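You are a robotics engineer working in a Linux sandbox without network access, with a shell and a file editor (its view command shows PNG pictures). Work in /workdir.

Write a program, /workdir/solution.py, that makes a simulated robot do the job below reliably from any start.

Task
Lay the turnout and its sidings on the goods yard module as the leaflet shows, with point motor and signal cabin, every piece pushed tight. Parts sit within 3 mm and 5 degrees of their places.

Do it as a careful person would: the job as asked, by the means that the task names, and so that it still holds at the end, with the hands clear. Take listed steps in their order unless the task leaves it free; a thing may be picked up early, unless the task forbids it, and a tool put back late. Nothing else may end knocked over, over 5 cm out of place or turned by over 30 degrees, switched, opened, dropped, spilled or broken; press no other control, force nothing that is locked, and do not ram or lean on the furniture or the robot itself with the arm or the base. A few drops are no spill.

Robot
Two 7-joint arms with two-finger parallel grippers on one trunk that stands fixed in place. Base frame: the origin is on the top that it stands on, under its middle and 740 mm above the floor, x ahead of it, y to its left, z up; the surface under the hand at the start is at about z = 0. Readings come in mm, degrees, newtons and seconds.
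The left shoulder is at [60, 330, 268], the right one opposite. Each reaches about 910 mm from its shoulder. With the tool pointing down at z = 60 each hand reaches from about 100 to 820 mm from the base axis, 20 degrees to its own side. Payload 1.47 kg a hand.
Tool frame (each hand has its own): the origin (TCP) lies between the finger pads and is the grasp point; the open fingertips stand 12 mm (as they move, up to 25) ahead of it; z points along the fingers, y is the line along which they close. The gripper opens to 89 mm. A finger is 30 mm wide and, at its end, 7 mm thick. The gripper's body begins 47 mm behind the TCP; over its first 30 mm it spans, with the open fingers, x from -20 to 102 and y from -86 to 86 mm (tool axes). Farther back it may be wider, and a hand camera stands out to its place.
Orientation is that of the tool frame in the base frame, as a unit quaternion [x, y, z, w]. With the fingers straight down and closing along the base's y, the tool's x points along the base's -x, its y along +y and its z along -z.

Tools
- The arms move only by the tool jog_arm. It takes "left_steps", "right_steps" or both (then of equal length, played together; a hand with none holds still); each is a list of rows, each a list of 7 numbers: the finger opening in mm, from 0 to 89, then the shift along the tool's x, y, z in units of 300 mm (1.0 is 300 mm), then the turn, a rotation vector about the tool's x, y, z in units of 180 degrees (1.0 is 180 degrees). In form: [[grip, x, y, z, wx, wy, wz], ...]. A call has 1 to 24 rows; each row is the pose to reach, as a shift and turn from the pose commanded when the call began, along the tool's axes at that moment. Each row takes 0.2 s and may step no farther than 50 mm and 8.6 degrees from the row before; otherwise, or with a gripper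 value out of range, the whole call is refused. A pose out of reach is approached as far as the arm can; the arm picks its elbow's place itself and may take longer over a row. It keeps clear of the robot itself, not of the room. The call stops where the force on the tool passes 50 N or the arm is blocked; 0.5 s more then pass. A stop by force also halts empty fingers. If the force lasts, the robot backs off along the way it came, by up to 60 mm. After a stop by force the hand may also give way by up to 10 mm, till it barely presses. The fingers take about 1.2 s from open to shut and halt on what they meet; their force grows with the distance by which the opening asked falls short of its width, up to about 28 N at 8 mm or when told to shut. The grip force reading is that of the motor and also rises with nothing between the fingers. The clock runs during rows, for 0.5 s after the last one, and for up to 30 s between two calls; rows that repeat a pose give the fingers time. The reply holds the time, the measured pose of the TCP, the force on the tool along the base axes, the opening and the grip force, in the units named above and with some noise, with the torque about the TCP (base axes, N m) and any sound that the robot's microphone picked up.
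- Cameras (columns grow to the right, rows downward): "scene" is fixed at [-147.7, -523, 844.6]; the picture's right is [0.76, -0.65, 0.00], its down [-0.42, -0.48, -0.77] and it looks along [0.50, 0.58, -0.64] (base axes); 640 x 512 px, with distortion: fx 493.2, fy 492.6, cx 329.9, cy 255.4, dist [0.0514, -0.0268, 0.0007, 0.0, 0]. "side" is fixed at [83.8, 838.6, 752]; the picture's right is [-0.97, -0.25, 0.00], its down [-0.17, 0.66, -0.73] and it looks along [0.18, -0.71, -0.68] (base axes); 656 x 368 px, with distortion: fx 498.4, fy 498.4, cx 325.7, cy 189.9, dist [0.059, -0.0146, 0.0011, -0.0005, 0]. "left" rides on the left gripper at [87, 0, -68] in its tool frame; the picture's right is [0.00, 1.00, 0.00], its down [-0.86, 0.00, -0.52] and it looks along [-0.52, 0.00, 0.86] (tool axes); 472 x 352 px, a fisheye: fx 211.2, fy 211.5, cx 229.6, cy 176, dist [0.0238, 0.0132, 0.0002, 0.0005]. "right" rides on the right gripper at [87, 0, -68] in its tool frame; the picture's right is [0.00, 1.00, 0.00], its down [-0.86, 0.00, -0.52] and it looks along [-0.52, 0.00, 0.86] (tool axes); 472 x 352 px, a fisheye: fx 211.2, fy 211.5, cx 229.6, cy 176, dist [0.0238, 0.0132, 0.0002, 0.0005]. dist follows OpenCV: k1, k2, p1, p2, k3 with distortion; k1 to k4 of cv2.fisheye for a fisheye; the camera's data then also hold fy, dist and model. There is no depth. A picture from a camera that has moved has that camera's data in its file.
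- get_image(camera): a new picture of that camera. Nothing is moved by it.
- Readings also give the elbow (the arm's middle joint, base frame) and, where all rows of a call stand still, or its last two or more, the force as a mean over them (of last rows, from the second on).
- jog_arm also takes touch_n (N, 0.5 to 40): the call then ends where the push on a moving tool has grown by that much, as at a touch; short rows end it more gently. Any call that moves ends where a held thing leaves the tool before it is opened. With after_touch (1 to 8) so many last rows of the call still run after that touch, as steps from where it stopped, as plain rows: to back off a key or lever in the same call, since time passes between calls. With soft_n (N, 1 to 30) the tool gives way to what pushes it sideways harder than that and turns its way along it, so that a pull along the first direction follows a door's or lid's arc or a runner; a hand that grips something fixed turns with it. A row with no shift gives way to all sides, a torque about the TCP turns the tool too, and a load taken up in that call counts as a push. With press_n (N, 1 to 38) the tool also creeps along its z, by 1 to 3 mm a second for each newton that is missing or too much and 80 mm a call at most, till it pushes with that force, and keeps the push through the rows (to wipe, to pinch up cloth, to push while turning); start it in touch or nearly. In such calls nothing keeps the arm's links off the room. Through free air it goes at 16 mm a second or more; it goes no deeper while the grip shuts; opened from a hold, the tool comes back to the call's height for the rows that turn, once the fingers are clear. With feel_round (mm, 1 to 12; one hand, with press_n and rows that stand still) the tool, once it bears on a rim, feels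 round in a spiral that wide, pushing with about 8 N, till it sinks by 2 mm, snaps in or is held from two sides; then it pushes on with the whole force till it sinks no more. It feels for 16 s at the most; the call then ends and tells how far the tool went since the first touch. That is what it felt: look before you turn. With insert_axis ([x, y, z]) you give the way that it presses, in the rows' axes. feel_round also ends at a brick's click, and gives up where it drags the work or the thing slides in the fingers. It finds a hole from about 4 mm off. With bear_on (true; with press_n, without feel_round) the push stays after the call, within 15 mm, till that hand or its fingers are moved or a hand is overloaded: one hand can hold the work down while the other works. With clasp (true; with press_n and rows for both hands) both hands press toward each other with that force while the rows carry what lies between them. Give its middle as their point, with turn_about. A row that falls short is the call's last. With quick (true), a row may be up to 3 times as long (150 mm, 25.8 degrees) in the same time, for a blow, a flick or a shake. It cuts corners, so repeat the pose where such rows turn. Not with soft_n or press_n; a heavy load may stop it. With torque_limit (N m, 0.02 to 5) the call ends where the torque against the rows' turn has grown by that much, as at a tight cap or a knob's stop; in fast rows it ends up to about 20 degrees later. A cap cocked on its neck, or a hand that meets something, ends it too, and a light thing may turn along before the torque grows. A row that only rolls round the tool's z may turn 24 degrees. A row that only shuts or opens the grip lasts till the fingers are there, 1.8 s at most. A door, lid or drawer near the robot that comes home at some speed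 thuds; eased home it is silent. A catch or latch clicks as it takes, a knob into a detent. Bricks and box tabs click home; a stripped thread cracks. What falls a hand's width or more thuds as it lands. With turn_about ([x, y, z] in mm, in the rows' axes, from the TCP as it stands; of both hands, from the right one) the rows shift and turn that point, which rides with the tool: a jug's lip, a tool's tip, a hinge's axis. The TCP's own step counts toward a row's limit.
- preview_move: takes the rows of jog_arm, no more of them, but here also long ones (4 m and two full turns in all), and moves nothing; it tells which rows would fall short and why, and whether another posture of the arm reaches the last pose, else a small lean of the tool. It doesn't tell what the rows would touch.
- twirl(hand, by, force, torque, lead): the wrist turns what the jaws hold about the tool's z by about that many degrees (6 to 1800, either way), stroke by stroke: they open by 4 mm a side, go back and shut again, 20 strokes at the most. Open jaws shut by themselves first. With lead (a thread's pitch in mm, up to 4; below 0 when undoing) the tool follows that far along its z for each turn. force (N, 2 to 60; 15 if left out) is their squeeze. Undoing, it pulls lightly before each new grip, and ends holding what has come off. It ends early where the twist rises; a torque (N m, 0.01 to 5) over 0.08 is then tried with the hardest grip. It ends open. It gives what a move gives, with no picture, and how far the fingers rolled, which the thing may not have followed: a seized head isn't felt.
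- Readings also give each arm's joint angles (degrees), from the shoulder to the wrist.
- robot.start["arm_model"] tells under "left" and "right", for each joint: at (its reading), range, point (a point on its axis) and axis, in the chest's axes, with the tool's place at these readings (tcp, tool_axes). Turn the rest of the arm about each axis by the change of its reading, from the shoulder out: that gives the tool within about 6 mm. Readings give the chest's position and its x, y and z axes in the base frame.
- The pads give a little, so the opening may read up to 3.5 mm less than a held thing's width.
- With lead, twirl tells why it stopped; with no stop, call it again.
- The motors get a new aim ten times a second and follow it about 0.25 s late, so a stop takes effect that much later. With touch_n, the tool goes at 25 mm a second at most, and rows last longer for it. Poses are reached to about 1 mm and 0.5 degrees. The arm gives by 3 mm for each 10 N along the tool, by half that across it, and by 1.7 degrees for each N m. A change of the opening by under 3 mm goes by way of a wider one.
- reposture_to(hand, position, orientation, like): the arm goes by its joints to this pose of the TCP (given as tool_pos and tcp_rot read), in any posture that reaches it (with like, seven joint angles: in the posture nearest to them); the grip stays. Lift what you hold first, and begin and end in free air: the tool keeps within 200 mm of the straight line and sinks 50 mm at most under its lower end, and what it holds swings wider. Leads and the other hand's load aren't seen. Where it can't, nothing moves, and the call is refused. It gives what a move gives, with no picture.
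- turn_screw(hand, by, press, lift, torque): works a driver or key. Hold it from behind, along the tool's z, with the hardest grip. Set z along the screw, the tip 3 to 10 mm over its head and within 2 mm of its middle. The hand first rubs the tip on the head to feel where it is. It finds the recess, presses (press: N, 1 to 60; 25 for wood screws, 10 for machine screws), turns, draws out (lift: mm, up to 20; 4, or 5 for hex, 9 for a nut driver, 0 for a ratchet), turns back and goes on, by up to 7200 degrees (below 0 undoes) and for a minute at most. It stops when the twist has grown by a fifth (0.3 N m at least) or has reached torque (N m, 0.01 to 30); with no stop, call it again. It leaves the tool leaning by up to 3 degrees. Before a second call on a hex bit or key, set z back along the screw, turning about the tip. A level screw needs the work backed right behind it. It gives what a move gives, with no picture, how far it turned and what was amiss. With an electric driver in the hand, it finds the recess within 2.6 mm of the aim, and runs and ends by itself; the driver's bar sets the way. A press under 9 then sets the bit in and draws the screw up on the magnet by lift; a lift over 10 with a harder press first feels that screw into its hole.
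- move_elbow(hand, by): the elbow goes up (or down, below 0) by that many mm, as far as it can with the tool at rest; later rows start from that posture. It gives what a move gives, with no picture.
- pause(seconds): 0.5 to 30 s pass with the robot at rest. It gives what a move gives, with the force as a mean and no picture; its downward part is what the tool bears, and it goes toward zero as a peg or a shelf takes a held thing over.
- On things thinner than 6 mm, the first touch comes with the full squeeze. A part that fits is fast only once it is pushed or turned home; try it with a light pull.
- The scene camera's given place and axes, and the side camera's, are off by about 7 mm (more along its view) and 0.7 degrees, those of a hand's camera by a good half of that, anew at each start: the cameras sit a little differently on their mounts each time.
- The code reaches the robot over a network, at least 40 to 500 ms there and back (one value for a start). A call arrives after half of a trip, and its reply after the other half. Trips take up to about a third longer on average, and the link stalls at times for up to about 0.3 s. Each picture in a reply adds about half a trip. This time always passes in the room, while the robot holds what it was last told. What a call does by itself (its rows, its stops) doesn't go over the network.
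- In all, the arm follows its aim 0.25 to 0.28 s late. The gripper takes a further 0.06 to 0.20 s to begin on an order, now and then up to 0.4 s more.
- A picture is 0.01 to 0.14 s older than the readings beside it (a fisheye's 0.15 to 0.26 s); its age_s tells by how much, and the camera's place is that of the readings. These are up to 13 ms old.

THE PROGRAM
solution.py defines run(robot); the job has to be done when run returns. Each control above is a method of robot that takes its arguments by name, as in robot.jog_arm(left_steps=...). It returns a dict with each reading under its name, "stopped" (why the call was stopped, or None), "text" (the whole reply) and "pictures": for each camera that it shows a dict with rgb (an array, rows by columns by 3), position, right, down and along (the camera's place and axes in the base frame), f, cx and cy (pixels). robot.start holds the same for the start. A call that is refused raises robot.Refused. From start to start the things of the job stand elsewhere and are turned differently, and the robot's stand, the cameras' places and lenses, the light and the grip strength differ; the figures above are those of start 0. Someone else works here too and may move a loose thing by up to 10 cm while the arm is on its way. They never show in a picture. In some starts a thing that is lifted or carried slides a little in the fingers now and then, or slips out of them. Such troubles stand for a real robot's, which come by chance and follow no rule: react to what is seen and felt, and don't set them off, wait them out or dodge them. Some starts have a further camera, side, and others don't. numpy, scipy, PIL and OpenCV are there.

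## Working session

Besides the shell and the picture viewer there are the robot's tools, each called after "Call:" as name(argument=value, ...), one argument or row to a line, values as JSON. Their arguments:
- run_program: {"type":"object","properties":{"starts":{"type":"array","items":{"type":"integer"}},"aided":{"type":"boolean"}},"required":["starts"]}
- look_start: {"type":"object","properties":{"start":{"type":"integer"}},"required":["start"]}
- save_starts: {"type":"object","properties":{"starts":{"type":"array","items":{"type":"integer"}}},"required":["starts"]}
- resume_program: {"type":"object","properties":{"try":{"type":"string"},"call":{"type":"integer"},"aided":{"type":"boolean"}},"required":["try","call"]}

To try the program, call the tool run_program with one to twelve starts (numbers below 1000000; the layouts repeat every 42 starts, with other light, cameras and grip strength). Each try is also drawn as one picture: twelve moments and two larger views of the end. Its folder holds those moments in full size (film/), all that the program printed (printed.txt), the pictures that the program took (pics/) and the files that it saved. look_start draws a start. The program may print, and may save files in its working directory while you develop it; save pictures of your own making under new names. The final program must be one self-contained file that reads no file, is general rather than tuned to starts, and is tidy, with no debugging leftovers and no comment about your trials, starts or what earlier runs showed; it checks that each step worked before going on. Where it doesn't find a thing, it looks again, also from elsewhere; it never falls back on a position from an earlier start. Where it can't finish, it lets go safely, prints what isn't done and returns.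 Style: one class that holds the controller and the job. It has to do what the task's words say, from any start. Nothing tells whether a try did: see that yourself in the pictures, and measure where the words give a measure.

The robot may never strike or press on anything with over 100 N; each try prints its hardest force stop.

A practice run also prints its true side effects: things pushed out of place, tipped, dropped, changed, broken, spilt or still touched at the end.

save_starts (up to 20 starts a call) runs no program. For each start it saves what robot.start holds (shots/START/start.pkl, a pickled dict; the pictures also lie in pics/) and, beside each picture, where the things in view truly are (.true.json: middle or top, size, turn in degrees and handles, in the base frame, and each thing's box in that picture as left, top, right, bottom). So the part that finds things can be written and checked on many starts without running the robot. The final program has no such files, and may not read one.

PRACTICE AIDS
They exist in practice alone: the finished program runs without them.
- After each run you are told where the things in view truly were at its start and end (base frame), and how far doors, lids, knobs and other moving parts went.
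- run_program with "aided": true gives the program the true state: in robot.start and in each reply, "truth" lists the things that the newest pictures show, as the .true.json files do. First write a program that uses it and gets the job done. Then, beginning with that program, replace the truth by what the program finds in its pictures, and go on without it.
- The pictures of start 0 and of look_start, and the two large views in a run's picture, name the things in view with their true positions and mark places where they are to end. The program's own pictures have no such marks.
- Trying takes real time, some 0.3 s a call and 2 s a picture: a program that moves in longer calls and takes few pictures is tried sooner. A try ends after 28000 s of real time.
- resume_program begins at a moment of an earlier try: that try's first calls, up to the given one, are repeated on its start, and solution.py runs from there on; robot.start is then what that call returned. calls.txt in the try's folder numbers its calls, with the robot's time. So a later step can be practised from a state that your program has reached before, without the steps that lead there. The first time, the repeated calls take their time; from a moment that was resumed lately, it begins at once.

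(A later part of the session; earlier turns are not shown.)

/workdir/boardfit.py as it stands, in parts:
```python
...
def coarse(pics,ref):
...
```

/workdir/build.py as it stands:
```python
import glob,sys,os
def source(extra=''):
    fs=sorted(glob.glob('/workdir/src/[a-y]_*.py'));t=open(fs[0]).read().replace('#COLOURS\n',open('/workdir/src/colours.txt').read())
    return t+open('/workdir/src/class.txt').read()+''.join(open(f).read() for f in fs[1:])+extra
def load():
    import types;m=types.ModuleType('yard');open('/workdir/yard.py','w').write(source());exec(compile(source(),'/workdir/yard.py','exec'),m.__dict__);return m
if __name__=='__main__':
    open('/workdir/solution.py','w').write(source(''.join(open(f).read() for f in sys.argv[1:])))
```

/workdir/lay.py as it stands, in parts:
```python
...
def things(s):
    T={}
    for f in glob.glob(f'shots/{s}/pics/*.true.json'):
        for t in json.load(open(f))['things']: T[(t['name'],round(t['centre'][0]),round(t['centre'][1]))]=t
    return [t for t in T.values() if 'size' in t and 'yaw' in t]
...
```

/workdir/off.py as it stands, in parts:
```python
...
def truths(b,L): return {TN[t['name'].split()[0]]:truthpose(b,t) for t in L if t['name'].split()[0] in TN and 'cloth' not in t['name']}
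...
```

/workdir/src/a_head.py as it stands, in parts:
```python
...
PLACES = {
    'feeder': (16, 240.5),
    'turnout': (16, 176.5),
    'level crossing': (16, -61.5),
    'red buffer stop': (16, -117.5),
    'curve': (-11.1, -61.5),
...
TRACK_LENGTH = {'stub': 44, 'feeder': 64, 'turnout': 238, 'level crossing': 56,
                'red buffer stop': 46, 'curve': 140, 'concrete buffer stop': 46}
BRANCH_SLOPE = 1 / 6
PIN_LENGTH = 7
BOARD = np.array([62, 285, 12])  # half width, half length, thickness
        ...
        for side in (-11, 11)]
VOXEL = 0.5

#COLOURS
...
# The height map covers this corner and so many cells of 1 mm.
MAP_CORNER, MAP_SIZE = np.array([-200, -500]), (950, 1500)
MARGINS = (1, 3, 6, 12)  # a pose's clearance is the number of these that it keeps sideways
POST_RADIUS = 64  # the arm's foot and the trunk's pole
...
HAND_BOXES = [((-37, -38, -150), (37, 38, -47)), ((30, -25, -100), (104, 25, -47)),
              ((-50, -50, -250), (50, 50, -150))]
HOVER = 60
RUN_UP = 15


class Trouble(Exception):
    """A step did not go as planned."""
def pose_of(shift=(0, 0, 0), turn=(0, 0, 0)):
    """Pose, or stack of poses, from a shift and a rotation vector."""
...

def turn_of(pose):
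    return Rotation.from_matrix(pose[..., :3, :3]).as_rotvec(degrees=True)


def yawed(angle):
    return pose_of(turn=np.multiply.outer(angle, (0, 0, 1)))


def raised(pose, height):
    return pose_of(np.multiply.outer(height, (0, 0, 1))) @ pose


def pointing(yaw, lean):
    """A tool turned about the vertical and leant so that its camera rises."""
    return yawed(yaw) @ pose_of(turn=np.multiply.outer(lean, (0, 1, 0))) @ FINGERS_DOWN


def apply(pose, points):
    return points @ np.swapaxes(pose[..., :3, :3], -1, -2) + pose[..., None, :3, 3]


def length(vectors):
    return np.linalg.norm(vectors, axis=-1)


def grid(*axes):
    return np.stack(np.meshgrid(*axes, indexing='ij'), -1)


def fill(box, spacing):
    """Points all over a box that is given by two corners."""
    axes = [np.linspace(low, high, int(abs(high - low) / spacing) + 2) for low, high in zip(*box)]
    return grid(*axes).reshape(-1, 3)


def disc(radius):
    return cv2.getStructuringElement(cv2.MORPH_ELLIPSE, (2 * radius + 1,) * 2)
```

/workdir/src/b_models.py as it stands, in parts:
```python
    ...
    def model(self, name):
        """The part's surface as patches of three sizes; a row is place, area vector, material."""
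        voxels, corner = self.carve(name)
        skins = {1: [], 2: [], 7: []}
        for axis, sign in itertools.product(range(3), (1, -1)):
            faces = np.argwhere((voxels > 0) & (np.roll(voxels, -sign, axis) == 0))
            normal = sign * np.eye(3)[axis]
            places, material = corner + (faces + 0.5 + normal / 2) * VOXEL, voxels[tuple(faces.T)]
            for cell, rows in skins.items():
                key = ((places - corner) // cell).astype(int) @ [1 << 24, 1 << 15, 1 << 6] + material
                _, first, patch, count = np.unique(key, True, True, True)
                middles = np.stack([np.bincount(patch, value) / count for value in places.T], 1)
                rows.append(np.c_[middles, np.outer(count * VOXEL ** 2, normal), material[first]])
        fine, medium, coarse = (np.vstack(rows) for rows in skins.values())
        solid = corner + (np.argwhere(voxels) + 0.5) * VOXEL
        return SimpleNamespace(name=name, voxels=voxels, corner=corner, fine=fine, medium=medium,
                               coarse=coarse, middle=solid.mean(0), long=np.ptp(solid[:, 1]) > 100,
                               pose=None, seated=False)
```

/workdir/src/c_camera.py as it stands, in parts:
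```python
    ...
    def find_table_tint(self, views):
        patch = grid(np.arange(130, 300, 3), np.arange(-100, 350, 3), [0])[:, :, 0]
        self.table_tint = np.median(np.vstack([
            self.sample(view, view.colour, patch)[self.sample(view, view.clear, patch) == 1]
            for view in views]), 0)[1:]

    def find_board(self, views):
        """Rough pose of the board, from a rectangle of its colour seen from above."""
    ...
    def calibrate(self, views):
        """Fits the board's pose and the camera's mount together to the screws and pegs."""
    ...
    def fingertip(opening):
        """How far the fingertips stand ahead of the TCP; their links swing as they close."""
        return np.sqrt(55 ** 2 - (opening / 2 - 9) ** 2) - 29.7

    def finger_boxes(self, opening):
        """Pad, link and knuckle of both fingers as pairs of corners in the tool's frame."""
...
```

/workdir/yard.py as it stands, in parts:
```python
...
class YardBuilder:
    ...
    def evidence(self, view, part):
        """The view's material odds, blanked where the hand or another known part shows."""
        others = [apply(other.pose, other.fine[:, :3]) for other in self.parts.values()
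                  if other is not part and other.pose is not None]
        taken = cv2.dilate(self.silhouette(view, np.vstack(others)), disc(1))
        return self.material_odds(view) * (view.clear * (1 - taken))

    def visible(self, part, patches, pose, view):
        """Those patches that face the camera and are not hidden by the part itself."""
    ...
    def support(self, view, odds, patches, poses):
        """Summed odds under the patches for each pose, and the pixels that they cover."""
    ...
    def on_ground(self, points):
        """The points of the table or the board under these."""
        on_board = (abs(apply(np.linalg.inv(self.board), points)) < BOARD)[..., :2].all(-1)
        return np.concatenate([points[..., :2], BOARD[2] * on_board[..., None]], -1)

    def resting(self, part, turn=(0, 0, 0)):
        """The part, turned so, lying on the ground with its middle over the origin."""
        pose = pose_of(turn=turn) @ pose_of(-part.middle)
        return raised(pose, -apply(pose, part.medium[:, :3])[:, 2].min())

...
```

```bash
cd /workdir && cat > src/class.txt <<'E'
class YardBuilder:
    """Finds the board and the parts with the left hand's camera and fits the parts in order."""

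    def __init__(self, robot):
        self.robot, self.readings = robot, robot.start
        self.aim, self.opening = self.tool(), 89
        self.held, self.snapped, self.failures = None, False, []

        self.lens = robot.start['pictures']['left']
        camera = frame_of([self.lens[axis] for axis in ('right', 'down', 'along')], self.lens['position'])
        self.mount = np.linalg.inv(self.tool()) @ camera

        chest = frame_of(robot.start['chest axes'], robot.start['chest position'])
        arm = {key: np.array(value) for key, value in robot.start['arm_model']['left'].items()}
        self.arm = SimpleNamespace(at=arm['at'], range=arm['range'], points=apply(chest, arm['point']),
                                   axes=arm['axis'] / length(arm['axis'])[:, None] @ chest[:3, :3].T,
                                   tool=chest @ frame_of(arm['tool_axes'], arm['tcp']))
        self.posts = np.array([self.arm.points[0], chest[:3, 3]]) * (1, 1, 0)

        self.parts = {name: self.model(name) for name in ['stub', *PLACES]}
        self.board = self.table_tint = self.clutter = self.room = self.heights = None

E
cat > src/e_arm.py <<'E'

    # ---------------------------------------------------------------- reach and clearance

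    def forward(self, joints):
        """Tool poses for rows of joint angles, with each joint's point and axis."""
        turns = pose_of(turn=self.arm.axes * (joints - self.arm.at)[..., None])
        turns[..., :3, 3] = self.arm.points - apply(turns, self.arm.points[:, None])[..., 0, :]
        chain = np.stack(list(itertools.accumulate(np.swapaxes(turns, 0, 1), np.matmul)), 1)
        return (chain[:, -1] @ self.arm.tool, apply(chain, self.arm.points[:, None])[..., 0, :],
                (chain[..., :3, :3] @ self.arm.axes[..., None])[..., 0])

    def solve(self, poses, joints):
        """Joint angles near the given ones that reach the poses, and how awkward they are."""
        low, high = self.arm.range.T
        joints = np.broadcast_to(joints, (len(poses), 7)).astype(float)
        tool, _, axes = self.forward(joints)
        roll = np.linalg.inv(tool) @ poses
        joints[:, 6] += np.sign(axes[0, 6] @ tool[0, :3, 2]) * np.degrees(
            np.arctan2(roll[:, 1, 0] - roll[:, 0, 1], roll[:, 0, 0] + roll[:, 1, 1]))
        for _ in range(14):
            tool, points, axes = self.forward(joints)
            miss = np.c_[(poses - tool)[:, :3, 3], 300 * np.radians(turn_of(poses @ np.linalg.inv(tool)))]
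            slopes = np.concatenate([np.cross(axes, tool[:, None, :3, 3] - points), 300 * axes], 2)
            damped = np.swapaxes(slopes, 1, 2) @ slopes + 100 * np.eye(6)
            step = np.degrees(slopes @ np.linalg.solve(damped, miss[..., None]))[..., 0]
            joints += step / np.maximum(abs(step).max(1, keepdims=True) / 25, 1)
            joints[:, :6] = np.clip(joints, low, high)[:, :6]
        joints[:, 6] = (joints[:, 6] + 180) % 360 - 180
        slack = np.minimum(joints - low, high - joints)
        awkward = ((joints[:, 2] / 70) ** 2 + (joints[:, 4] / 80) ** 2
                   + (np.maximum(1 - slack / (20, 20, 20, 10, 20, 20, 25), 0) ** 2).sum(1) * 4)
        return joints, np.where((length(miss) < 0.5) & (slack.min(1) > 3), awkward, np.inf)

    def postures(self, poses):
        """The least awkward joint angles for each pose, from several places of the elbow."""
        x, y, _ = (apply(poses, [0, 0, -250])[:, 0] - self.arm.points[0]).T
        bearing = self.arm.axes[0, 2] * np.degrees(np.arctan2(y, x))
        seeds = np.array([(-swing, -10 - abs(swing) / 2, swing, 140, 0, 50, 0)
                          for swing in (0, 25, -25, 50, -50)])
        seeds = seeds + np.multiply.outer(bearing, np.eye(7)[:1])
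        joints, awkward = self.solve(poses.repeat(5, 0), seeds.reshape(-1, 7))
        best = awkward.reshape(-1, 5).argmin(1) + 5 * np.arange(len(poses))
        return joints[best], awkward[best]

    @staticmethod
    def cells_of(points):
        cells = np.clip(points[..., :2] - MAP_CORNER, 0, MAP_SIZE - 1).astype(int)
        return cells[..., 0], cells[..., 1]

    def map_room(self):
        """Heights of all but the parts; the leaflet and the bottles get all the room they may take."""
        plan = grid(*map(np.arange, MAP_CORNER + 0.5, MAP_CORNER + MAP_SIZE), [0])[:, :, 0]
        if self.board is None:
            room = np.full(MAP_SIZE, 120)
        else:
            across, along, _ = np.moveaxis(apply(np.linalg.inv(self.board), plan), -1, 0)
            room = np.maximum(self.on_ground(plan)[..., 2], 2 * (across - BOARD[0] - 5))
            room = np.maximum(room, 100 * (along > BOARD[1] + 60))
        if self.clutter is not None:
            clutter = np.zeros(MAP_SIZE, np.uint8)
            clutter[self.cells_of(self.clutter)] = 65
            room = np.maximum(room, cv2.dilate(clutter, disc(4)))
        for post in self.posts:
            room[length(plan - post) < POST_RADIUS] = 255
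        self.room = np.uint8(np.minimum(room, 255))
        self.map_heights()

    def map_heights(self, without=None):
        """Adds the parts to the room's heights, and widens these by each of the margins."""
        heights = self.room.copy()
        for part in self.parts.values():
            if part.pose is not None and part is not without:
                points = apply(part.pose, part.fine[:, :3])
                np.maximum.at(heights, self.cells_of(points), np.uint8(points[:, 2] + 0.5))
        self.heights = np.dstack([cv2.dilate(heights, disc(margin)) for margin in MARGINS])

    def outline(self, opening):
        """Points all over the hand, in the tool's frame."""
        boxes = self.finger_boxes(opening) + HAND_BOXES
        return np.vstack([fill(box, spacing) for box, spacing in zip(boxes, (4, 4, 8, 8, 8, 8, 12, 12, 20))])

    def clearance(self, poses, outline):
        """For each pose, the number of margins that the outline keeps."""
        points = apply(poses, outline)
        above = np.minimum(points[..., 2:] - 1, 254) > self.heights[self.cells_of(points)]
        return above.all(-2).sum(-1)

    # ---------------------------------------------------------------- moving the arm

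    def tool(self):
        turn = Rotation.from_quat(self.readings['left_tcp_rot']).as_rotvec(degrees=True)
        return pose_of(self.readings['left_tool_pos'], turn)

    def act(self, control, **arguments):
        """Calls one of the robot's controls, and tells whether that call was stopped."""
        try:
            self.readings = getattr(self.robot, control)(**arguments)
        except self.robot.Refused as refusal:
            raise Trouble(f'{control} was refused: {refusal}') from None
        self.snapped |= 'snap' in self.readings['text']
        stopped = bool(self.readings['stopped'])
        if stopped or distance(self.tool(), self.aim) > 3:
            self.aim = self.tool()
        if self.held and self.readings['left_opening'] < self.held.opening - 3:
            part, self.held = self.held.part, None
            raise Trouble(f'the {part.name} slipped out of the fingers')
        return stopped

    def move(self, pose, step=30, **options):
        """Goes to a pose in a straight line, and tells whether it got there."""
        change = np.linalg.inv(self.aim) @ pose
        shift, turn = change[:3, 3], turn_of(change)
        if length(shift) + length(turn) < 0.05:
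            return True
        count = min(int(max(length(shift) / step, length(turn) / 4)) + 1, 24)
        rows = np.outer(np.arange(1, count + 1) / count, [*shift / 300, *turn / 180])
        self.aim = pose
        stopped = self.act('jog_arm', left_steps=[[self.opening, *row] for row in rows.tolist()], **options)
        return not stopped and distance(self.tool(), pose) <= 3

    def set_fingers(self, opening):
        self.opening = float(np.clip(opening, 0, 89))
        self.act('jog_arm', left_steps=[[self.opening, 0, 0, 0, 0, 0, 0]])

    def reposture(self, hand, pose, joints):
        self.act('reposture_to', hand=hand, position=pose[:3, 3].tolist(), like=list(map(float, joints)),
                 orientation=Rotation.from_matrix(pose[:3, :3]).as_quat().tolist())

    def travel(self, goal):
        """Goes up, over and down to a pose as low as is safe, and tells whether it got there."""
        outline = self.outline(self.readings['left_opening'])
        if self.held:
            outline = np.vstack([outline, apply(np.linalg.inv(self.held.pose), self.held.part.medium[::3, :3])])
        floors = np.arange(25, 300, 15)
        ups, overs = (raised(pose, np.maximum(floors - apply(pose, outline)[:, 2].min(), 0))
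                      for pose in (self.aim, goal))
        starts, _ = self.solve(ups, self.readings['left_joint angles'])
        ends, awkward = self.solve(overs, self.postures(goal[None])[0])
        needed = self.clearance(np.array([ups[-1], overs[-1]]), outline).min()
        for up, over, start, end, cost in zip(ups, overs, starts, ends, awkward):
            path = self.forward(np.linspace(start, end, 60))[0]
            if cost < np.inf and self.clearance(raised(path, -12), outline).min() >= max(needed, 1):
                self.move(up)
                try:
                    self.reposture('left', over, end)
                except Trouble:
                    if self.held is None and self.holding():
                        raise
                    return False
                if distance(self.tool(), over) <= 3:
                    self.aim = over
                    return self.move(goal)
                return False
        return False

    def look(self):
        self.act('pause', seconds=0.5)
        picture = self.robot.get_image(camera='left')['pictures']['left']
        return self.make_view(picture['rgb'], self.tool(), self.readings['left_opening'])

    def look_from(self, stands):
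        """Views from those places of the camera, each with its yaw, that the arm can get to."""
        poses = [pose_of(place) @ pointing(yaw, 10) @ pose_of(-self.mount[:3, 3]) for place, yaw in stands]
        return [self.look() for pose in poses if self.travel(pose)]

    def look_at(self, part, side):
        """A close view of the part, as nearly as may be from above one of its long sides."""
        points, middle = apply(part.pose, part.coarse[::4, :3]), apply(part.pose, part.middle)[0]
        slants = grid(*[np.linspace(-0.6, 0.6, 5)] * 2, [1]).reshape(-1, 3)
        eyes = middle + slants / length(slants)[:, None] * (215 if part.long else 175)
        tools = pointing(*grid(np.arange(0, 360, 30), (-20, 0, 20, 40)).reshape(-1, 2).T)
        poses = (pose_of(eyes)[:, None] @ tools @ pose_of(-self.mount[:3, 3])).reshape(-1, 4, 4)
        seen = apply(np.linalg.inv(poses @ self.mount), points)
        seen = seen[..., :2] / length(seen)[..., None]
        hidden = ((abs(seen[..., 0]) > 0.7) | (seen[..., 1] > 0.15) | (seen[..., 1] < -0.66)).mean(1)
        wanted = (0.55 * side * part.pose[:3, 0] - slants)[:, :2]
        cost = 10 * hidden + 3 * length(wanted).repeat(len(tools))
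        best = np.argsort(cost)[:400]
        best = best[self.clearance(raised(poses[best], -20), self.outline(89)[::3]) == len(MARGINS)][:150]
        joints, awkward = self.postures(poses[best])
        cost = cost[best] + awkward + abs(joints - self.readings['left_joint angles']).max(1) / 150
        for index in np.argsort(cost)[:min(8, np.isfinite(cost).sum())]:
            if self.travel(poses[best[index]]):
                return self.look()
        raise Trouble(f'found no place from which to look at the {part.name}')
E
cat > src/f_hold.py <<'E'

    # ---------------------------------------------------------------- holding the parts

    def grips(self, part, floor=2.5):
        """Ways to hold the part as it lies, with the fingertips so high above its foot or higher."""
        points, middle = apply(part.pose, part.medium[:, :3]), apply(part.pose, part.middle)[0]
        floor = max(points[:, 2].min() + floor, points[:, 2].max() - 28)
        x, y, _ = min(part.pose[:3, :3].T, key=lambda axis: abs(axis[2]))
        bends = (0, 0.5, 1) if part.long else (0,)
        for quarter, bend, lean in itertools.product(range(4), bends, LEANS):
            heading = np.degrees(np.arctan2(y, x) - bend * np.arctan(BRANCH_SLOPE)) + 90 * quarter
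            run = (points - middle) @ yawed(heading)[:3, 0]
            step = 8 if part.long else 4
            for along in step * np.arange(run.min() // step, run.max() // step + 2):
                tips = pose_of((*middle[:2], floor + 15 * abs(np.sin(np.radians(lean)))))
                tips = tips @ yawed(heading) @ pose_of((along, 0, 0)) @ pointing(0, lean)
                grip = self.grip_at(part, np.linalg.inv(part.pose) @ tips)
                if grip:
                    grip.lean = lean
                    yield grip

    def grip_at(self, part, tips):
        """The grip with the fingertips at this pose in the part's frame, or None if it is poor."""
        points = apply(np.linalg.inv(tips), part.medium[:, :3])
        x, y, z = points.T
        between = y[(abs(x) < 17) & (z < 1)]
        if len(between) == 0 or np.ptp(between) > 78 or ((z < -62) & (x > -45) & (x < 112)).any():
            return None
        on_pads = (abs(x) < 14) & (z < -1) & (z > -36)
        sides = [points[on_pads & (abs(y - edge) < 0.8)] for edge in (between.min(), between.max())]
        if min(map(len, sides)) < 2:
            return None
        centres = np.array([side.mean(0) for side in sides])
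        contact = min(length(np.ptp(side, axis=0)) for side in sides)
        if contact < 11 or abs(centres[0, 0] - centres[1, 0]) > contact / 2:
            return None
        width = np.ptp(between)
        return SimpleNamespace(pose=tips @ pose_of((0, between.min() + width / 2, -self.fingertip(width))),
                               width=width, contact=contact, centre=apply(tips, centres.mean(0))[0])

    def choose_grip(self, part, grips, target, spot):
        """The best grip that suits the part here and at the target, near a spot on it; or None."""
        self.map_heights(without=part)
        options = []
        for grip in grips:
            poses = np.array([part.pose, target]) @ grip.pose
            room = self.clearance(poses, self.outline(grip.width + 6)).min()
            grip.opening = grip.width + (6, 6, 8, 11, 14)[room]
            grip.cost = ((np.inf, 2.5, 0.8, 0.2, 0)[room] + abs(grip.lean) / 40 + 30 / grip.contact
                         + length((grip.centre - spot)[:2]) / (25 if part.long else 6)
                         + 2 * sum(distance(pose, failure) < 15 for pose in poses for failure in self.failures))
            if room:
                options.append(grip)
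        options = sorted(options, key=lambda grip: grip.cost)[:120]
        if not options:
            return None
        joints, awkward = self.postures(np.vstack([[part.pose @ grip.pose, target @ grip.pose] for grip in options]))
        for grip, first, last, cost in zip(options, joints[::2], joints[1::2], awkward[::2] + awkward[1::2]):
            grip.cost += cost + abs(first - last).max() / 200
        best = min(options, key=lambda grip: grip.cost)
        return best if best.cost < np.inf else None

    def sight(self, part, views, flips=(0,)):
        """Brings the part's pose up to date from close views; it has to be about where it was."""
        sights = [(view, self.evidence(view, part)) for view in views]
        centre = pose_of(apply(part.pose, part.middle)[0])
        fits = [self.refine(part, centre @ yawed(flip) @ np.linalg.inv(centre) @ part.pose, sights,
                            (3, 3, 0, 0, 0, 3)) for flip in flips]
        fit = max(fits, key=lambda fit: fit.score)
        if fit.quality < 1.2:
            raise Trouble(f'the {part.name} is not where it was')
        part.pose, part.views = fit.pose, views

    def grasp(self, part, grip):
        """Takes hold of the part after a last look at it."""
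        self.map_heights()
        self.failures.append(part.pose @ grip.pose)
        if not self.travel(raised(part.pose @ grip.pose, HOVER)):
            raise Trouble(f'found no way to the {part.name}')
        self.set_fingers(grip.opening)
        view, before = self.look(), part.pose
        earlier = part.views
        self.sight(part, [view])
        if earlier and distance(before, part.pose) < 4:
            self.sight(part, earlier + [view])
        pose = part.pose @ grip.pose
        self.move(raised(pose, 40))
        if not self.move(pose, step=3, touch_n=4):
            raise Trouble(f'the fingers did not get down to the {part.name}')
        self.set_fingers(grip.width - 10)
        if abs(self.readings['left_opening'] - grip.width + 1) > 4:
            raise Trouble(f'the fingers did not close on the {part.name} as expected')
        self.failures.pop()
        miss = np.linalg.inv(pose) @ self.tool()
        self.held = SimpleNamespace(part=part, opening=self.readings['left_opening'], release=grip.opening,
                                    pose=grip.pose @ pose_of(miss[:3, 3] * (1, 0, 1), turn_of(miss) * (0, 1, 0)))
        self.map_heights(without=part)

    def holding(self):
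        return self.readings['left_opening'] > self.opening + 3

    def check_hold(self):
        """Looks whether the held part has slid or swung between the pads."""
        view, part = self.look(), self.held.part
        expected = view.tool @ np.linalg.inv(self.held.pose)
        sights = [(view, self.evidence(view, part))]
        fit = self.refine(part, expected, sights, (3, 0, 3, 0, 4, 0), frame=view.tool)
        self.log_hold(part, view, expected, fit, sights)

    def release(self):
        """Opens the fingers and lifts them clear of the part."""
        held, self.held = self.held, None
        held.part.pose = self.settled(held.part, self.tool() @ np.linalg.inv(held.pose))
        held.part.views = []
        self.set_fingers(held.release)
        self.move(raised(self.aim, HOVER))
        self.map_heights()

    def settled(self, part, pose):
        """The pose in which a part that is let go of there comes to stand."""
        x, y, _ = self.board[:3, :3].T @ pose[:3, 0]
        spot = pose_of(self.on_ground(apply(pose, part.middle))[0])
        return spot @ yawed(turn_of(self.board)[2] + np.degrees(np.arctan2(y, x))) @ self.resting(part)

    def bring_over(self, target):
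        """Carries the held part to a little above the target."""
        self.failures.append(target @ self.held.pose)
        if not self.travel(raised(target @ self.held.pose, 22)):
            raise Trouble(f'found no way to carry the {self.held.part.name}')
        self.failures.pop()
        self.check_hold()

    def set_down(self, target):
        self.bring_over(target)
        self.move(raised(target @ self.held.pose, -4), step=1.2, touch_n=3)
        self.release()
E
cat > src/g_job.py <<'E'

    # ---------------------------------------------------------------- the job

    def place_of(self, part):
        return self.board @ pose_of((*PLACES[part.name], BOARD[2]))

    def survey(self, attempt):
        """Views of the whole work top, from somewhere else with each attempt."""
        self.set_fingers(89)
        x, z = ((290, 300), (250, 270), (330, 280))[attempt % 3]
        return self.look_from([((x, y, z), -90) for y in np.linspace(720, -60, 7)])

    def find_module(self):
        """Finds the board, and gives the survey in which it was found."""
        for attempt in range(3):
            self.board = None
            self.map_room()
            views = self.survey(attempt)
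            if len(views) < 4:
                continue
            self.find_table_tint(views)
            if not self.find_board(views):
                continue
            self.map_room()
            close = self.look_from([(apply(self.board, (0, y, 220))[0], yaw) for y, yaw in BOARD_STANDS])
            if self.calibrate(views + close):
                self.parts['stub'].pose = self.board @ pose_of(STUB)
                self.parts['stub'].seated = True
                return views
        raise Trouble('the board was not found')

    def free_spots(self, part):
        """Places on the table with room all round for the part and the hand, nearest first."""
        spots = apply(self.board, grid(np.arange(-110, -260, -25), np.arange(-280, 281, 25), [0]).reshape(-1, 3))
        spots = spots[length(spots[:, None] - self.posts).min(1) > 210]
        self.map_heights(without=part)
        reach = length((part.coarse[:, :3] - part.middle)[:, :2]).max()
        around = fill(((-45, -reach - 20, 5), (45, reach + 20, 5)), 8)
        spots = spots[self.clearance(pose_of(spots), around) > 1]
        return spots[np.argsort(length(spots - part.pose[:3, 3]))]

    def take(self, part, target):
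        """Grasps the part so that it can go to the target, after moving it aside if need be."""
        for _ in range(3):
            grips = list(self.grips(part))
            grip = self.choose_grip(part, grips, target, part.middle)
            if grip:
                return self.grasp(part, grip)
            self.move_aside(part, grips)
            self.sight(part, [self.look_at(part, side) for side in (-1, 1)])
        raise Trouble(f'found no grip on the {part.name}')

    def move_aside(self, part, grips):
        for spot, yaw in itertools.product(self.free_spots(part)[:6:2], (0, 90, -90, 180)):
            target = pose_of(spot, turn_of(self.board)) @ yawed(yaw) @ self.resting(part)
            grip = self.choose_grip(part, grips, target, part.middle)
            if grip:
                self.grasp(part, grip)
                return self.set_down(target)
        raise Trouble(f'found no grip on the {part.name}')

    def lay_track(self, part):
        """Sets a track piece down short of its place, and from there pushes it onto the last one."""
        place = self.place_of(part)
        forward = place[:3, :3] @ yawed(-np.degrees(np.arctan(BRANCH_SLOPE)) * (part.name == 'curve'))[:3, :3]

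        def shifted(across, along):
            return pose_of(forward @ (across, along, 0)) @ place

        if distance(part.pose, shifted(0, -RUN_UP / 2)) > RUN_UP:
            self.take(part, shifted(0, -RUN_UP))
            self.set_down(shifted(0, -RUN_UP))
        grips = [grip for grip in self.grips(part) if grip.width < 25 and grip.contact > 22]
        grip = self.choose_grip(part, grips, place, np.array([0, -24, 0]))
        if not grip:
            raise Trouble(f'found no grip for pushing the {part.name}')
        self.grasp(part, grip)
        self.snapped = False
        for across in (0, 1.2, -1.2, 2.4, -2.4):
            self.move(shifted(across, -PIN_LENGTH - 4) @ self.held.pose, step=4, touch_n=10)
            self.move(shifted(across, 7) @ self.held.pose, step=1, touch_n=10)
            if self.snapped:
                break
        self.release()

    def peg_down(self, part):
        """Presses the point motor or the signal cabin onto its pegs."""
        place = self.place_of(part)
        self.take(part, place)
        self.bring_over(place)
        self.snapped = False
        self.move(raised(place @ self.held.pose, 9), step=4, touch_n=3)
        self.move(raised(place @ self.held.pose, -7), step=1, touch_n=10)
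        if not self.snapped:
            self.act('jog_arm', left_steps=[[self.opening, 0, 0, 0, 0, 0, 0]] * 2, press_n=15, feel_round=4,
                     insert_axis=(-self.aim[2, :3]).tolist())
            self.aim = self.tool()
        self.release()

    def fit(self, part):
        """Does one step of the leaflet and checks it."""
        self.sight(part, [self.look_at(part, side) for side in (-1, 1)], flips=(0, 180))
        if part.name in TRACK_LENGTH:
            self.lay_track(part)
        else:
            self.peg_down(part)
        self.sight(part, [self.look()])
        if not self.snapped or distance(part.pose, self.place_of(part)) > 4:
            raise Trouble(f'the {part.name} did not snap into its place')
        part.pose, part.seated = self.place_of(part), True

    def let_go(self):
        """Lowers whatever is in the fingers till it touches, opens them and lifts the hand."""
        self.held = None
        if self.holding():
            lowest = apply(self.aim, self.outline(self.readings['left_opening']))[:, 2].min()
            self.move(raised(self.aim, -lowest), step=2, touch_n=3)
        self.set_fingers(self.readings['left_opening'] + 8)
        self.move(raised(self.aim, max(130 - self.aim[2, 3], 0)))

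    def build(self):
        """Takes the leaflet's steps in order; after any trouble it lets go and looks anew."""
        self.reposture('right', pose_of((220, -330, 440)) @ pointing(180, 0), (0, -45, 0, 130, 0, 85, 0))
        self.find_parts(self.find_module())
        self.map_room()
        for part in map(self.parts.get, PLACES):
            for attempt in range(7):
                try:
                    if attempt:
                        self.let_go()
                        self.find_parts(self.survey(attempt))
                        self.map_room()
                    if part.pose is None:
                        raise Trouble(f'the {part.name} was not found')
                    self.fit(part)
                    print(f'The {part.name} is in its place.')
                    break
                except Trouble as trouble:
                    print(f'Looking again: {trouble}.')
            else:
                raise Trouble(f'the {part.name} could not be fitted')

    def run(self):
        try:
            self.build()
        except Trouble as trouble:
            print(f'Giving up: {trouble}.')
        self.let_go()
        missing = [name for name in PLACES if not self.parts[name].seated]
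        print(f'Not done: {", ".join(missing)}.' if missing else 'The goods yard is laid.')
E
cat > tail.py <<'E'


def run(robot):
    YardBuilder(robot).run()
E
cat > dev.py <<'E'


import pickle, time
np.set_printoptions(suppress=True, linewidth=200, precision=1)
class Dev(YardBuilder):
    def __init__(s, robot):
        s.shots = []; s.out = open('log.txt', 'w'); s.tag = ''
        super().__init__(robot)
    def say(s, *a): print(*a, file=s.out, flush=True)
    def act(s, control, **k):
        aim = s.aim
        try: return super().act(control, **k)
        except Trouble as t: s.say('   !!', t); raise
        finally:
            l = s.readings; snd = [t[:110] for t in l['text'].split('\n') if not t.startswith(('left_', 'right_', 'chest', 'clock', 'left joints'))]
            if control != 'pause' or snd: s.say('  ', control[:3], '%.0f' % l['clock'], {a: b for a, b in k.items() if a in ('touch_n', 'press_n')} or '', l['left_tool_pos'], (s.tool() - aim)[:3, 3] if control == 'jog_arm' else (np.array(k['like']) - l[k['hand'] + '_joint angles']).__abs__().max().round() if 'like' in k else '', np.round(l['left_joint angles']).astype(int), 'F', l['left_wrist_force'], 'o', l['left_opening'], snd or '')
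    def make_view(s, rgb, tool, opening):
        s.shots.append(dict(rgb=rgb, tool=tool, opening=opening, tag=s.tag, held=s.held and (s.held.part.name, s.held.pose), poses={n: p.pose for n, p in s.parts.items()}))
        v = super().make_view(rgb, tool, opening); v.n = len(s.shots) - 1; return v
    def brief(s, p): return '%s(%.1f %.1f %.1f)' % (p.name[:3], *apply(p.pose, (p.fine[:, :3].min(0) + p.fine[:, :3].max(0)) / 2)[0, :2], np.degrees(np.arctan2(p.pose[1, 0], p.pose[0, 0]))) if p.pose is not None else p.name + ' NONE'
    def find_parts(s, *a, **k):
        super().find_parts(*a, **k); s.say('FOUND board', s.board[:2, 3], turn_of(s.board)[2].round(2), *[s.brief(p) for p in s.parts.values() if not p.seated])
    def refine(s, part, pose, sights, *a, **k):
        f = super().refine(part, pose, sights, *a, **k)
        if not k.get('rough'):
            d = np.linalg.inv(pose) @ f.pose; e = np.linalg.inv(s.place_of(part)) @ f.pose
            s.say(' fit', part.name[:3], [v.n for v, _ in sights], 'q%.2f s%.0f' % (f.quality, f.score), 'd', apply(d, part.middle)[0] - part.middle, turn_of(d), *(('off', apply(e, part.middle)[0] - part.middle, turn_of(e)[2].round(1)) if length(e[:3, 3]) < 40 else ()))
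        return f
    def log_hold(s, part, view, expected, fit, sights):
        t, n = s.support(view, sights[0][1], s.visible(part, part.fine, expected, view), expected[None]); s.say(' HOLD q0 %.2f' % (t[0] / (n[0] + 50)))
    def grasp(s, part, g):
        P = part.pose @ g.pose; s.say('GRASP', s.brief(part), 'yaw %.0f' % np.degrees(np.arctan2(-P[0, 1], P[1, 1])), 'lean', g.lean, 'w%.1f o%.1f c%.0f cost%.1f' % (g.width, g.opening, g.contact, g.cost), g.centre)
        super().grasp(part, g)
    def fit(s, part):
        s.tag = part.name; s.say('==', part.name)
        try: super().fit(part)
        except Trouble as t: s.say('TROUBLE', t); raise
def run(robot):
    b = Dev(robot)
    try: b.run()
    finally: pickle.dump(dict(shots=b.shots, lens={k: v for k, v in b.lens.items() if k != 'rgb'}, mount=b.mount, board=b.board, tint=b.table_tint), open('shots.pkl', 'wb'))
E
python - <<'E'
p='/workdir/src/a_head.py';t=open(p).read()
t=t.replace("np.array([-200, -500]), (950, 1500)","np.array([[-200, -500], [950, 1500]])")
t=t.replace("RUN_UP = 15\n","""RUN_UP = 26
LEANS = (0, 15, -15, 30, -30, 45, 60)
BOARD_STANDS = [(-270, -90), (-250, 170), (225, 170), (215, 100), (245, -90), (195, -40)]  # y, yaw
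""")
t=t.replace("VOXEL = 0.5\n","STUB = (16, 284.5, 12)\nVOXEL = 0.5\n")
t=t.replace("def turn_of(pose):",'''def frame_of(axes, origin):
    return pose_of(origin, turn_of(np.transpose(axes)))


def turn_of(pose):''')
t=t.replace("def grid(*axes):",'''def distance(first, second):
    """How far two poses are apart, counting a degree as a millimetre."""
    change = np.linalg.inv(first) @ second
    return np.hypot(length(change[:3, 3]), length(turn_of(change)))


def grid(*axes):''')
t=t.replace("    return points @ np.swapaxes","    return np.atleast_2d(points) @ np.swapaxes")
open(p,'w').write(t)
p='/workdir/src/b_models.py';t=open(p).read()
t=t.replace("pose=None, seated=False)","pose=None, views=[], seated=False)")
open(p,'w').write(t)
E
cat > t4.py <<'E'
# offline planning on the true layouts
from off import *
from lay import things
import types,sys
def offline(s):
    st=pickle.load(open(f'shots/{s}/start.pkl','rb'));r=types.SimpleNamespace(start=st)
    if not hasattr(offline,'b'): offline.b=YardBuilder(r)
    b=offline.b;L=things(s);T=truths(b,L)
    oil=[t for t in L if t['name'].startswith('oil')]
    ys=[t['centre'] for t in L if t['name'].startswith('oil')]
    return b,T,L
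if __name__=='__main__':
  for s in map(int,sys.argv[1:]):
    b,T,L=offline(s);st=pickle.load(open(f'shots/{s}/start.pkl','rb'))
    oil=[t['centre'] for t in L if t['name'].startswith('oil')]
    if oil: bx,by=(390 if oil[0][0]<415 else 440),oil[0][1]-84-285+0
    else:
        ab=[t['centre'] for t in L if 'footing' in t['name']];bx,by=440,max(a[1] for a in ab)+381
    b.board=pose_of((bx,by,0));b.parts['stub'].pose=b.board@pose_of(STUB)
    for n in PLACES: b.parts[n].pose=T[n]
    b.map_room();out=[];t=time.time()
    for n in PLACES:
        p=b.parts[n];pl=b.place_of(p);tg=pose_of((0,-RUN_UP,0))@pl if n in TRACK_LENGTH else pl
        G=list(b.grips(p));g=b.choose_grip(p,G,tg,p.middle)
        def d(g,P):
            P=P@g.pose;return '%.0f/%d w%.0f+%.0f c%.1f'%(np.degrees(np.arctan2(-P[0,1],P[1,1])),g.lean,g.width,g.opening-g.width,g.cost)
        o=n[:3]+' '+(d(g,tg) if g else 'NONE')
        if not g:
            g=b.choose_grip(p,G,p.pose,p.middle);o+=' pick '+(d(g,p.pose) if g else 'NONE!!')+' spots%d'%len(b.free_spots(p))
        if n in TRACK_LENGTH and s==0:
            p.pose=tg;g=b.choose_grip(p,[g for g in b.grips(p) if g.width<25 and g.contact>22],pl,np.array([0,-24,0]));o+=' push '+d(g,pl)+' s%.0f'%g.centre[1]
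        p.pose=pl;out.append(o)
    print(s,bx,by,'%.0fs'%(time.time()-t),' | '.join(out),flush=True)
E
export OMP_NUM_THREADS=1; (python t4.py $(seq 0 14) > /tmp/a 2>&1 & python t4.py $(seq 15 29) > /tmp/b 2>&1; wait); cat /tmp/a /tmp/b
```

```text
0 440 167.0 14s fee 90/-30 w22+14 c4.1 push -90/0 w22+11 c1.4 s-25 | tur 85/0 w44+8 c6.1 push -90/-15 w23+11 c2.1 s-22 | lev 90/-30 w22+14 c3.5 push 90/0 w22+11 c1.4 s-25 | red 90/0 w22+14 c1.4 push 90/0 w22+11 c1.6 s-22 | cur -99/0 w22+6 c3.7 push 81/0 w22+8 c3.8 s-69 | con 90/0 w22+14 c1.4 push 90/0 w22+11 c1.3 s-24 | poi -0/0 w42+11 c4.8 | sig -90/-30 w28+8 c5.2
1 440 269.0 7s fee 90/0 w22+14 c1.3 | tur 85/0 w35+11 c3.3 | lev 90/-15 w22+14 c2.0 | red 90/-15 w22+14 c1.8 | cur -99/0 w22+8 c2.0 | con -90/0 w22+14 c1.3 | poi 0/15 w42+6 c9.1 | sig 90/-30 w28+14 c2.6
2 390 117.0 8s fee -90/45 w22+14 c5.0 | tur -95/0 w34+6 c5.3 | lev -90/0 w22+14 c1.5 | red 90/0 w22+14 c1.4 | cur 81/0 w22+8 c2.0 | con 90/0 w22+11 c1.6 | poi 180/30 w42+11 c4.0 | sig -90/15 w28+14 c1.8
3 440 368.0 8s fee -90/-15 w22+14 c2.1 | tur 85/0 w34+14 c2.8 | lev -90/-30 w22+14 c3.9 | red 90/-15 w22+14 c1.8 | cur 81/0 w22+8 c2.0 | con 90/-30 w22+11 c5.1 | poi 0/-30 w42+11 c4.3 | sig 90/-15 w28+14 c2.5
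4 440 269.0 9s fee -90/-30 w22+14 c2.9 | tur 85/0 w34+14 c2.8 | lev -90/30 w22+14 c2.7 | red 90/0 w22+14 c1.4 | cur -99/0 w22+8 c2.0 | con 90/-15 w22+14 c1.8 | poi -0/-30 w42+11 c4.0 | sig 180/-30 w44+11 c3.5
5 440 469.0 8s fee -90/0 w22+14 c1.4 | tur 85/0 w34+14 c2.8 | lev 90/15 w22+14 c2.5 | red -90/-30 w22+14 c2.7 | cur -99/0 w22+8 c2.0 | con -90/45 w22+14 c5.2 | poi 0/0 w42+11 c2.2 | sig -180/0 w44+14 c1.7
6 440 369.0 8s fee 90/0 w22+14 c1.3 | tur 85/0 w34+6 c5.3 | lev 90/30 w22+14 c3.0 | red 90/15 w22+14 c1.9 | cur -95/0 w23+6 c4.6 | con 90/-30 w22+14 c2.6 | poi 0/-15 w42+11 c3.2 | sig 90/-30 w28+14 c2.7
7 440 117.0 8s fee 90/30 w22+14 c3.0 | tur -95/0 w34+11 c3.0 | lev 90/0 w22+14 c1.3 | red 90/0 w22+14 c1.5 | cur -99/0 w22+8 c2.0 | con 90/0 w22+14 c1.5 | poi -0/-30 w42+11 c4.1 | sig 90/-15 w28+14 c1.8
8 440 468.0 10s fee 90/0 w22+14 c1.3 | tur 85/0 w35+8 c3.9 | lev 90/0 w22+14 c1.6 | red 90/30 w22+14 c3.3 | cur -99/0 w22+8 c2.0 | con 90/-15 w22+14 c2.0 | poi 0/0 w42+11 c2.8 | sig 180/-15 w44+14 c1.8
9 440 267.0 9s fee 90/15 w22+14 c1.8 | tur 85/0 w34+11 c3.0 | lev 90/-30 w22+14 c2.4 | red 90/0 w22+14 c1.5 | cur 81/0 w22+8 c2.0 | con 90/0 w22+14 c1.4 | poi 0/15 w42+6 c6.1 | sig 90/30 w28+14 c2.7
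10 390 117.0 9s fee -90/45 w22+14 c4.9 | tur -95/15 w33+14 c3.7 | lev 90/0 w22+14 c1.3 | red 90/0 w22+14 c1.4 | cur 81/0 w22+8 c2.0 | con -90/0 w22+11 c3.0 | poi -0/-15 w42+11 c3.4 | sig -180/-15 w44+14 c2.5
11 440 167.0 8s fee 90/-30 w22+14 c3.4 | tur 85/0 w34+14 c2.8 | lev -90/0 w22+14 c1.6 | red 90/0 w22+14 c1.4 | cur -99/0 w22+8 c2.0 | con 90/0 w22+14 c1.5 | poi 0/15 w42+6 c9.6 | sig -90/0 w28+11 c3.2
12 440 167.0 9s fee 90/30 w22+11 c3.2 | tur -95/0 w34+14 c2.9 | lev 90/-15 w22+14 c1.7 | red 90/0 w22+14 c1.4 | cur -99/0 w22+8 c2.0 | con 90/0 w22+14 c1.4 | poi 0/-15 w42+11 c4.0 | sig 90/30 w28+11 c3.3
13 440 369.0 7s fee 90/0 w22+14 c1.3 | tur 85/0 w34+11 c3.0 | lev -90/-30 w22+14 c2.8 | red 90/-15 w22+14 c1.8 | cur -99/0 w22+8 c2.0 | con -90/0 w22+14 c1.4 | poi 0/0 w42+11 c2.7 | sig -180/-15 w44+14 c2.6
14 440 117.0 10s fee 90/30 w22+14 c3.6 | tur -95/0 w34+14 c2.8 | lev 90/0 w22+14 c1.3 | red 90/0 w22+14 c1.4 | cur -99/0 w22+8 c1.9 | con 90/0 w22+14 c1.4 | poi -180/30 w42+11 c3.3 | sig -90/-30 w28+11 c4.3
15 440 369.0 8s fee -90/-30 w22+14 c2.7 | tur 85/0 w34+14 c2.8 | lev -90/45 w22+14 c4.6 | red 90/-15 w22+14 c1.8 | cur -99/0 w22+8 c2.0 | con 90/0 w22+14 c1.4 | poi NONE pick 97/-30 w42+14 c4.0 spots76 | sig 90/-15 w28+14 c2.2
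16 440 468.0 8s fee -90/0 w22+14 c1.4 | tur -95/0 w34+8 c3.6 | lev -90/-15 w22+14 c1.8 | red -90/-30 w22+14 c3.9 | cur 81/0 w22+8 c2.2 | con 90/-30 w22+14 c4.2 | poi 0/-30 w42+11 c3.9 | sig 180/0 w44+14 c1.8
17 440 469.0 9s fee 90/0 w22+14 c1.3 | tur 85/0 w34+14 c2.8 | lev -90/-15 w22+14 c1.8 | red 90/45 w22+14 c5.0 | cur 81/0 w22+8 c2.0 | con 90/-15 w22+14 c1.8 | poi 0/15 w42+6 c5.7 | sig 180/0 w44+14 c1.7
18 440 167.0 8s fee -90/45 w22+14 c5.2 | tur 85/0 w34+11 c3.0 | lev 90/-15 w22+14 c1.7 | red 90/0 w22+14 c1.5 | cur -99/0 w22+8 c2.0 | con 90/0 w22+14 c1.5 | poi 0/0 w42+11 c3.6 | sig 180/0 w44+14 c1.5
19 440 468.0 9s fee -90/0 w22+14 c1.4 | tur 85/0 w34+14 c2.8 | lev -90/-15 w22+14 c1.8 | red -90/-15 w22+14 c1.8 | cur 85/0 w23+8 c3.2 | con 90/-30 w22+14 c3.3 | poi -0/-30 w42+11 c4.4 | sig 90/-15 w28+14 c2.3
20 440 369.0 9s fee 90/0 w22+14 c1.3 | tur -95/0 w34+14 c2.8 | lev 90/-30 w22+14 c2.6 | red -90/45 w22+14 c4.9 | cur 81/0 w22+8 c2.0 | con 90/-15 w22+14 c2.4 | poi NONE pick -170/-30 w42+14 c2.7 spots87 | sig 180/-15 w44+14 c1.7
21 440 368.0 7s fee 90/0 w22+14 c1.5 | tur 85/0 w34+14 c2.8 | lev -90/-30 w22+14 c4.0 | red 90/-15 w22+14 c1.8 | cur -99/0 w22+8 c2.0 | con 90/0 w22+11 c1.6 | poi 0/0 w42+11 c3.6 | sig 180/-30 w44+8 c3.6
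22 390 117.0 7s fee 90/-30 w22+14 c3.6 | tur -90/30 w24+8 c7.5 | lev 90/-15 w22+14 c1.7 | red 90/-15 w22+14 c1.8 | cur -99/0 w22+8 c2.0 | con 90/0 w22+14 c1.4 | poi NONE pick -75/60 w14+14 c7.9 spots48 | sig -90/0 w28+8 c3.3
23 440 167.0 8s fee -90/60 w22+14 c5.4 | tur 85/0 w34+11 c3.0 | lev 90/-15 w22+14 c1.7 | red 90/0 w22+14 c1.4 | cur -99/0 w22+8 c2.0 | con -90/0 w22+14 c1.4 | poi NONE pick 87/-30 w42+14 c2.8 spots77 | sig 180/0 w44+14 c1.6
24 440 217.0 9s fee 90/-30 w22+14 c3.0 | tur -95/0 w34+14 c2.8 | lev -90/30 w22+14 c3.0 | red 90/-15 w22+14 c1.8 | cur 81/0 w22+8 c2.0 | con -90/0 w22+14 c1.3 | poi 0/0 w42+11 c2.9 | sig -90/15 w28+14 c3.3
25 440 217.0 11s fee -90/-30 w22+11 c3.0 | tur 85/0 w34+14 c2.8 | lev 90/-30 w22+14 c2.5 | red 90/0 w22+14 c1.4 | cur 81/0 w22+8 c2.0 | con 90/0 w22+14 c1.4 | poi NONE pick 105/-30 w42+14 c2.8 spots82 | sig 90/30 w28+14 c4.0
26 440 267.0 8s fee 90/15 w22+14 c2.5 | tur 85/0 w34+14 c2.9 | lev 90/-15 w22+8 c2.4 | red 90/-15 w22+14 c1.8 | cur -99/0 w22+8 c2.1 | con 90/0 w22+14 c1.5 | poi 0/-30 w42+11 c4.0 | sig 0/-15 w44+14 c2.3
27 440 267.0 8s fee 90/30 w22+14 c2.9 | tur -95/0 w34+8 c3.6 | lev 90/-30 w22+14 c3.0 | red 90/0 w22+14 c1.4 | cur -99/0 w22+8 c2.0 | con 90/0 w22+14 c1.4 | poi -180/30 w42+6 c6.7 | sig -90/-30 w28+11 c4.1
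28 440 468.0 8s fee -90/0 w22+14 c1.4 | tur -95/0 w34+14 c2.8 | lev -90/-15 w22+14 c3.0 | red -90/15 w22+14 c2.5 | cur 81/0 w22+8 c2.0 | con 90/-30 w22+14 c3.0 | poi -0/0 w42+11 c2.6 | sig -0/-15 w44+14 c2.1
29 440 167.0 8s fee 90/15 w22+14 c1.9 | tur -95/0 w34+11 c3.0 | lev -90/15 w22+14 c1.8 | red 90/0 w22+14 c1.4 | cur 81/0 w22+8 c2.0 | con 90/0 w22+14 c1.3 | poi -0/15 w42+6 c6.3 | sig 180/30 w44+14 c3.9
```

```bash
cd /workdir && python build.py dev.py && python -c "import ast;ast.parse(open('solution.py').read())" && wc solution.py
```

```text
 1079  6723 58433 solution.py
```

Call:
run_program(
  starts=[3],
)

```text
start 3: the program ran to its end; ended at 744 s after 426 calls; force stops 0; side effects: none; picture: runs/015_start3/film.png
truly, at the start (base frame, mm): feeder track section middle [126.0, 498.0, 10.0], turned -27.0 degrees; turnout section middle [323.0, 453.0, 9.0], turned 5.0 degrees; level crossing section middle [215.0, 332.0, 9.0], turned -13.0 degrees; red buffer stop middle [250.0, 208.0, 13.0], turned 13.0 degrees; curved track section middle [315.0, 211.0, 9.0], turned -8.0 degrees; concrete buffer stop middle [146.0, 249.0, 14.0], turned -7.0 degrees; point motor middle [227.0, 420.0, 9.0], turned -163.0 degrees; signal cabin middle [196.0, 212.0, 23.0], turned -74.0 degrees; pier footing middle [365.0, -13.0, 11.0], turned -91.0 degrees; pier footing middle [365.0, -74.0, 11.0], turned -91.0 degrees; stone abutment middle [250.0, -14.0, 31.0], turned 94.0 degrees; girder span middle [297.0, -65.0, 8.0], turned -92.0 degrees; pier footing middle [365.0, -137.0, 11.0], turned -93.0 degrees; grey cleaning caddy middle [187.0, 815.0, 12.0], turned -90.0 degrees; goods yard leaflet middle [647.0, 355.0, 133.0], turned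 -86.0 degrees; pier cap middle [365.0, -199.0, 9.0], turned -87.0 degrees
truly, at the end (base frame, mm): feeder track section middle [452.0, 572.0, 22.0], turned 1.0 degrees; turnout section middle [440.0, 421.0, 21.0], turned 1.0 degrees; level crossing section middle [215.0, 332.0, 9.0], turned -13.0 degrees; red buffer stop middle [250.0, 208.0, 13.0], turned 13.0 degrees; curved track section middle [315.0, 211.0, 9.0], turned -8.0 degrees; concrete buffer stop middle [146.0, 249.0, 14.0], turned -7.0 degrees; point motor middle [227.0, 420.0, 9.0], turned -163.0 degrees; signal cabin middle [196.0, 212.0, 23.0], turned -74.0 degrees; oil bottle middle [437.0, 736.0, 36.0], turned -90.0 degrees; goods yard leaflet middle [647.0, 355.0, 133.0], turned -86.0 degrees; swab tube middle [437.0, 791.0, 43.0], turned -90.0 degrees; rail cleaner bottle middle [437.0, 852.0, 48.0], turned -90.0 degrees; grey cleaning caddy middle [187.0, 815.0, 12.0], turned -90.0 degrees; track deck middle [242.0, -257.0, 8.0], turned -90.0 degrees; girder span middle [297.0, -321.0, 8.0], turned -92.0 degrees
The feeder is in its place.
Looking again: the turnout did not snap into its place.
Looking again: the turnout did not snap into its place.
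Looking again: the turnout did not snap into its place.
Looking again: the turnout did not snap into its place.
Looking again: the turnout did not snap into its place.
Looking again: the turnout did not snap into its place.
Looking again: the turnout did not snap into its place.
Giving up: the turnout could not be fitted.
Not done: turnout, level crossing, red buffer stop, curve, concrete buffer stop, point motor, signal cabin.
```

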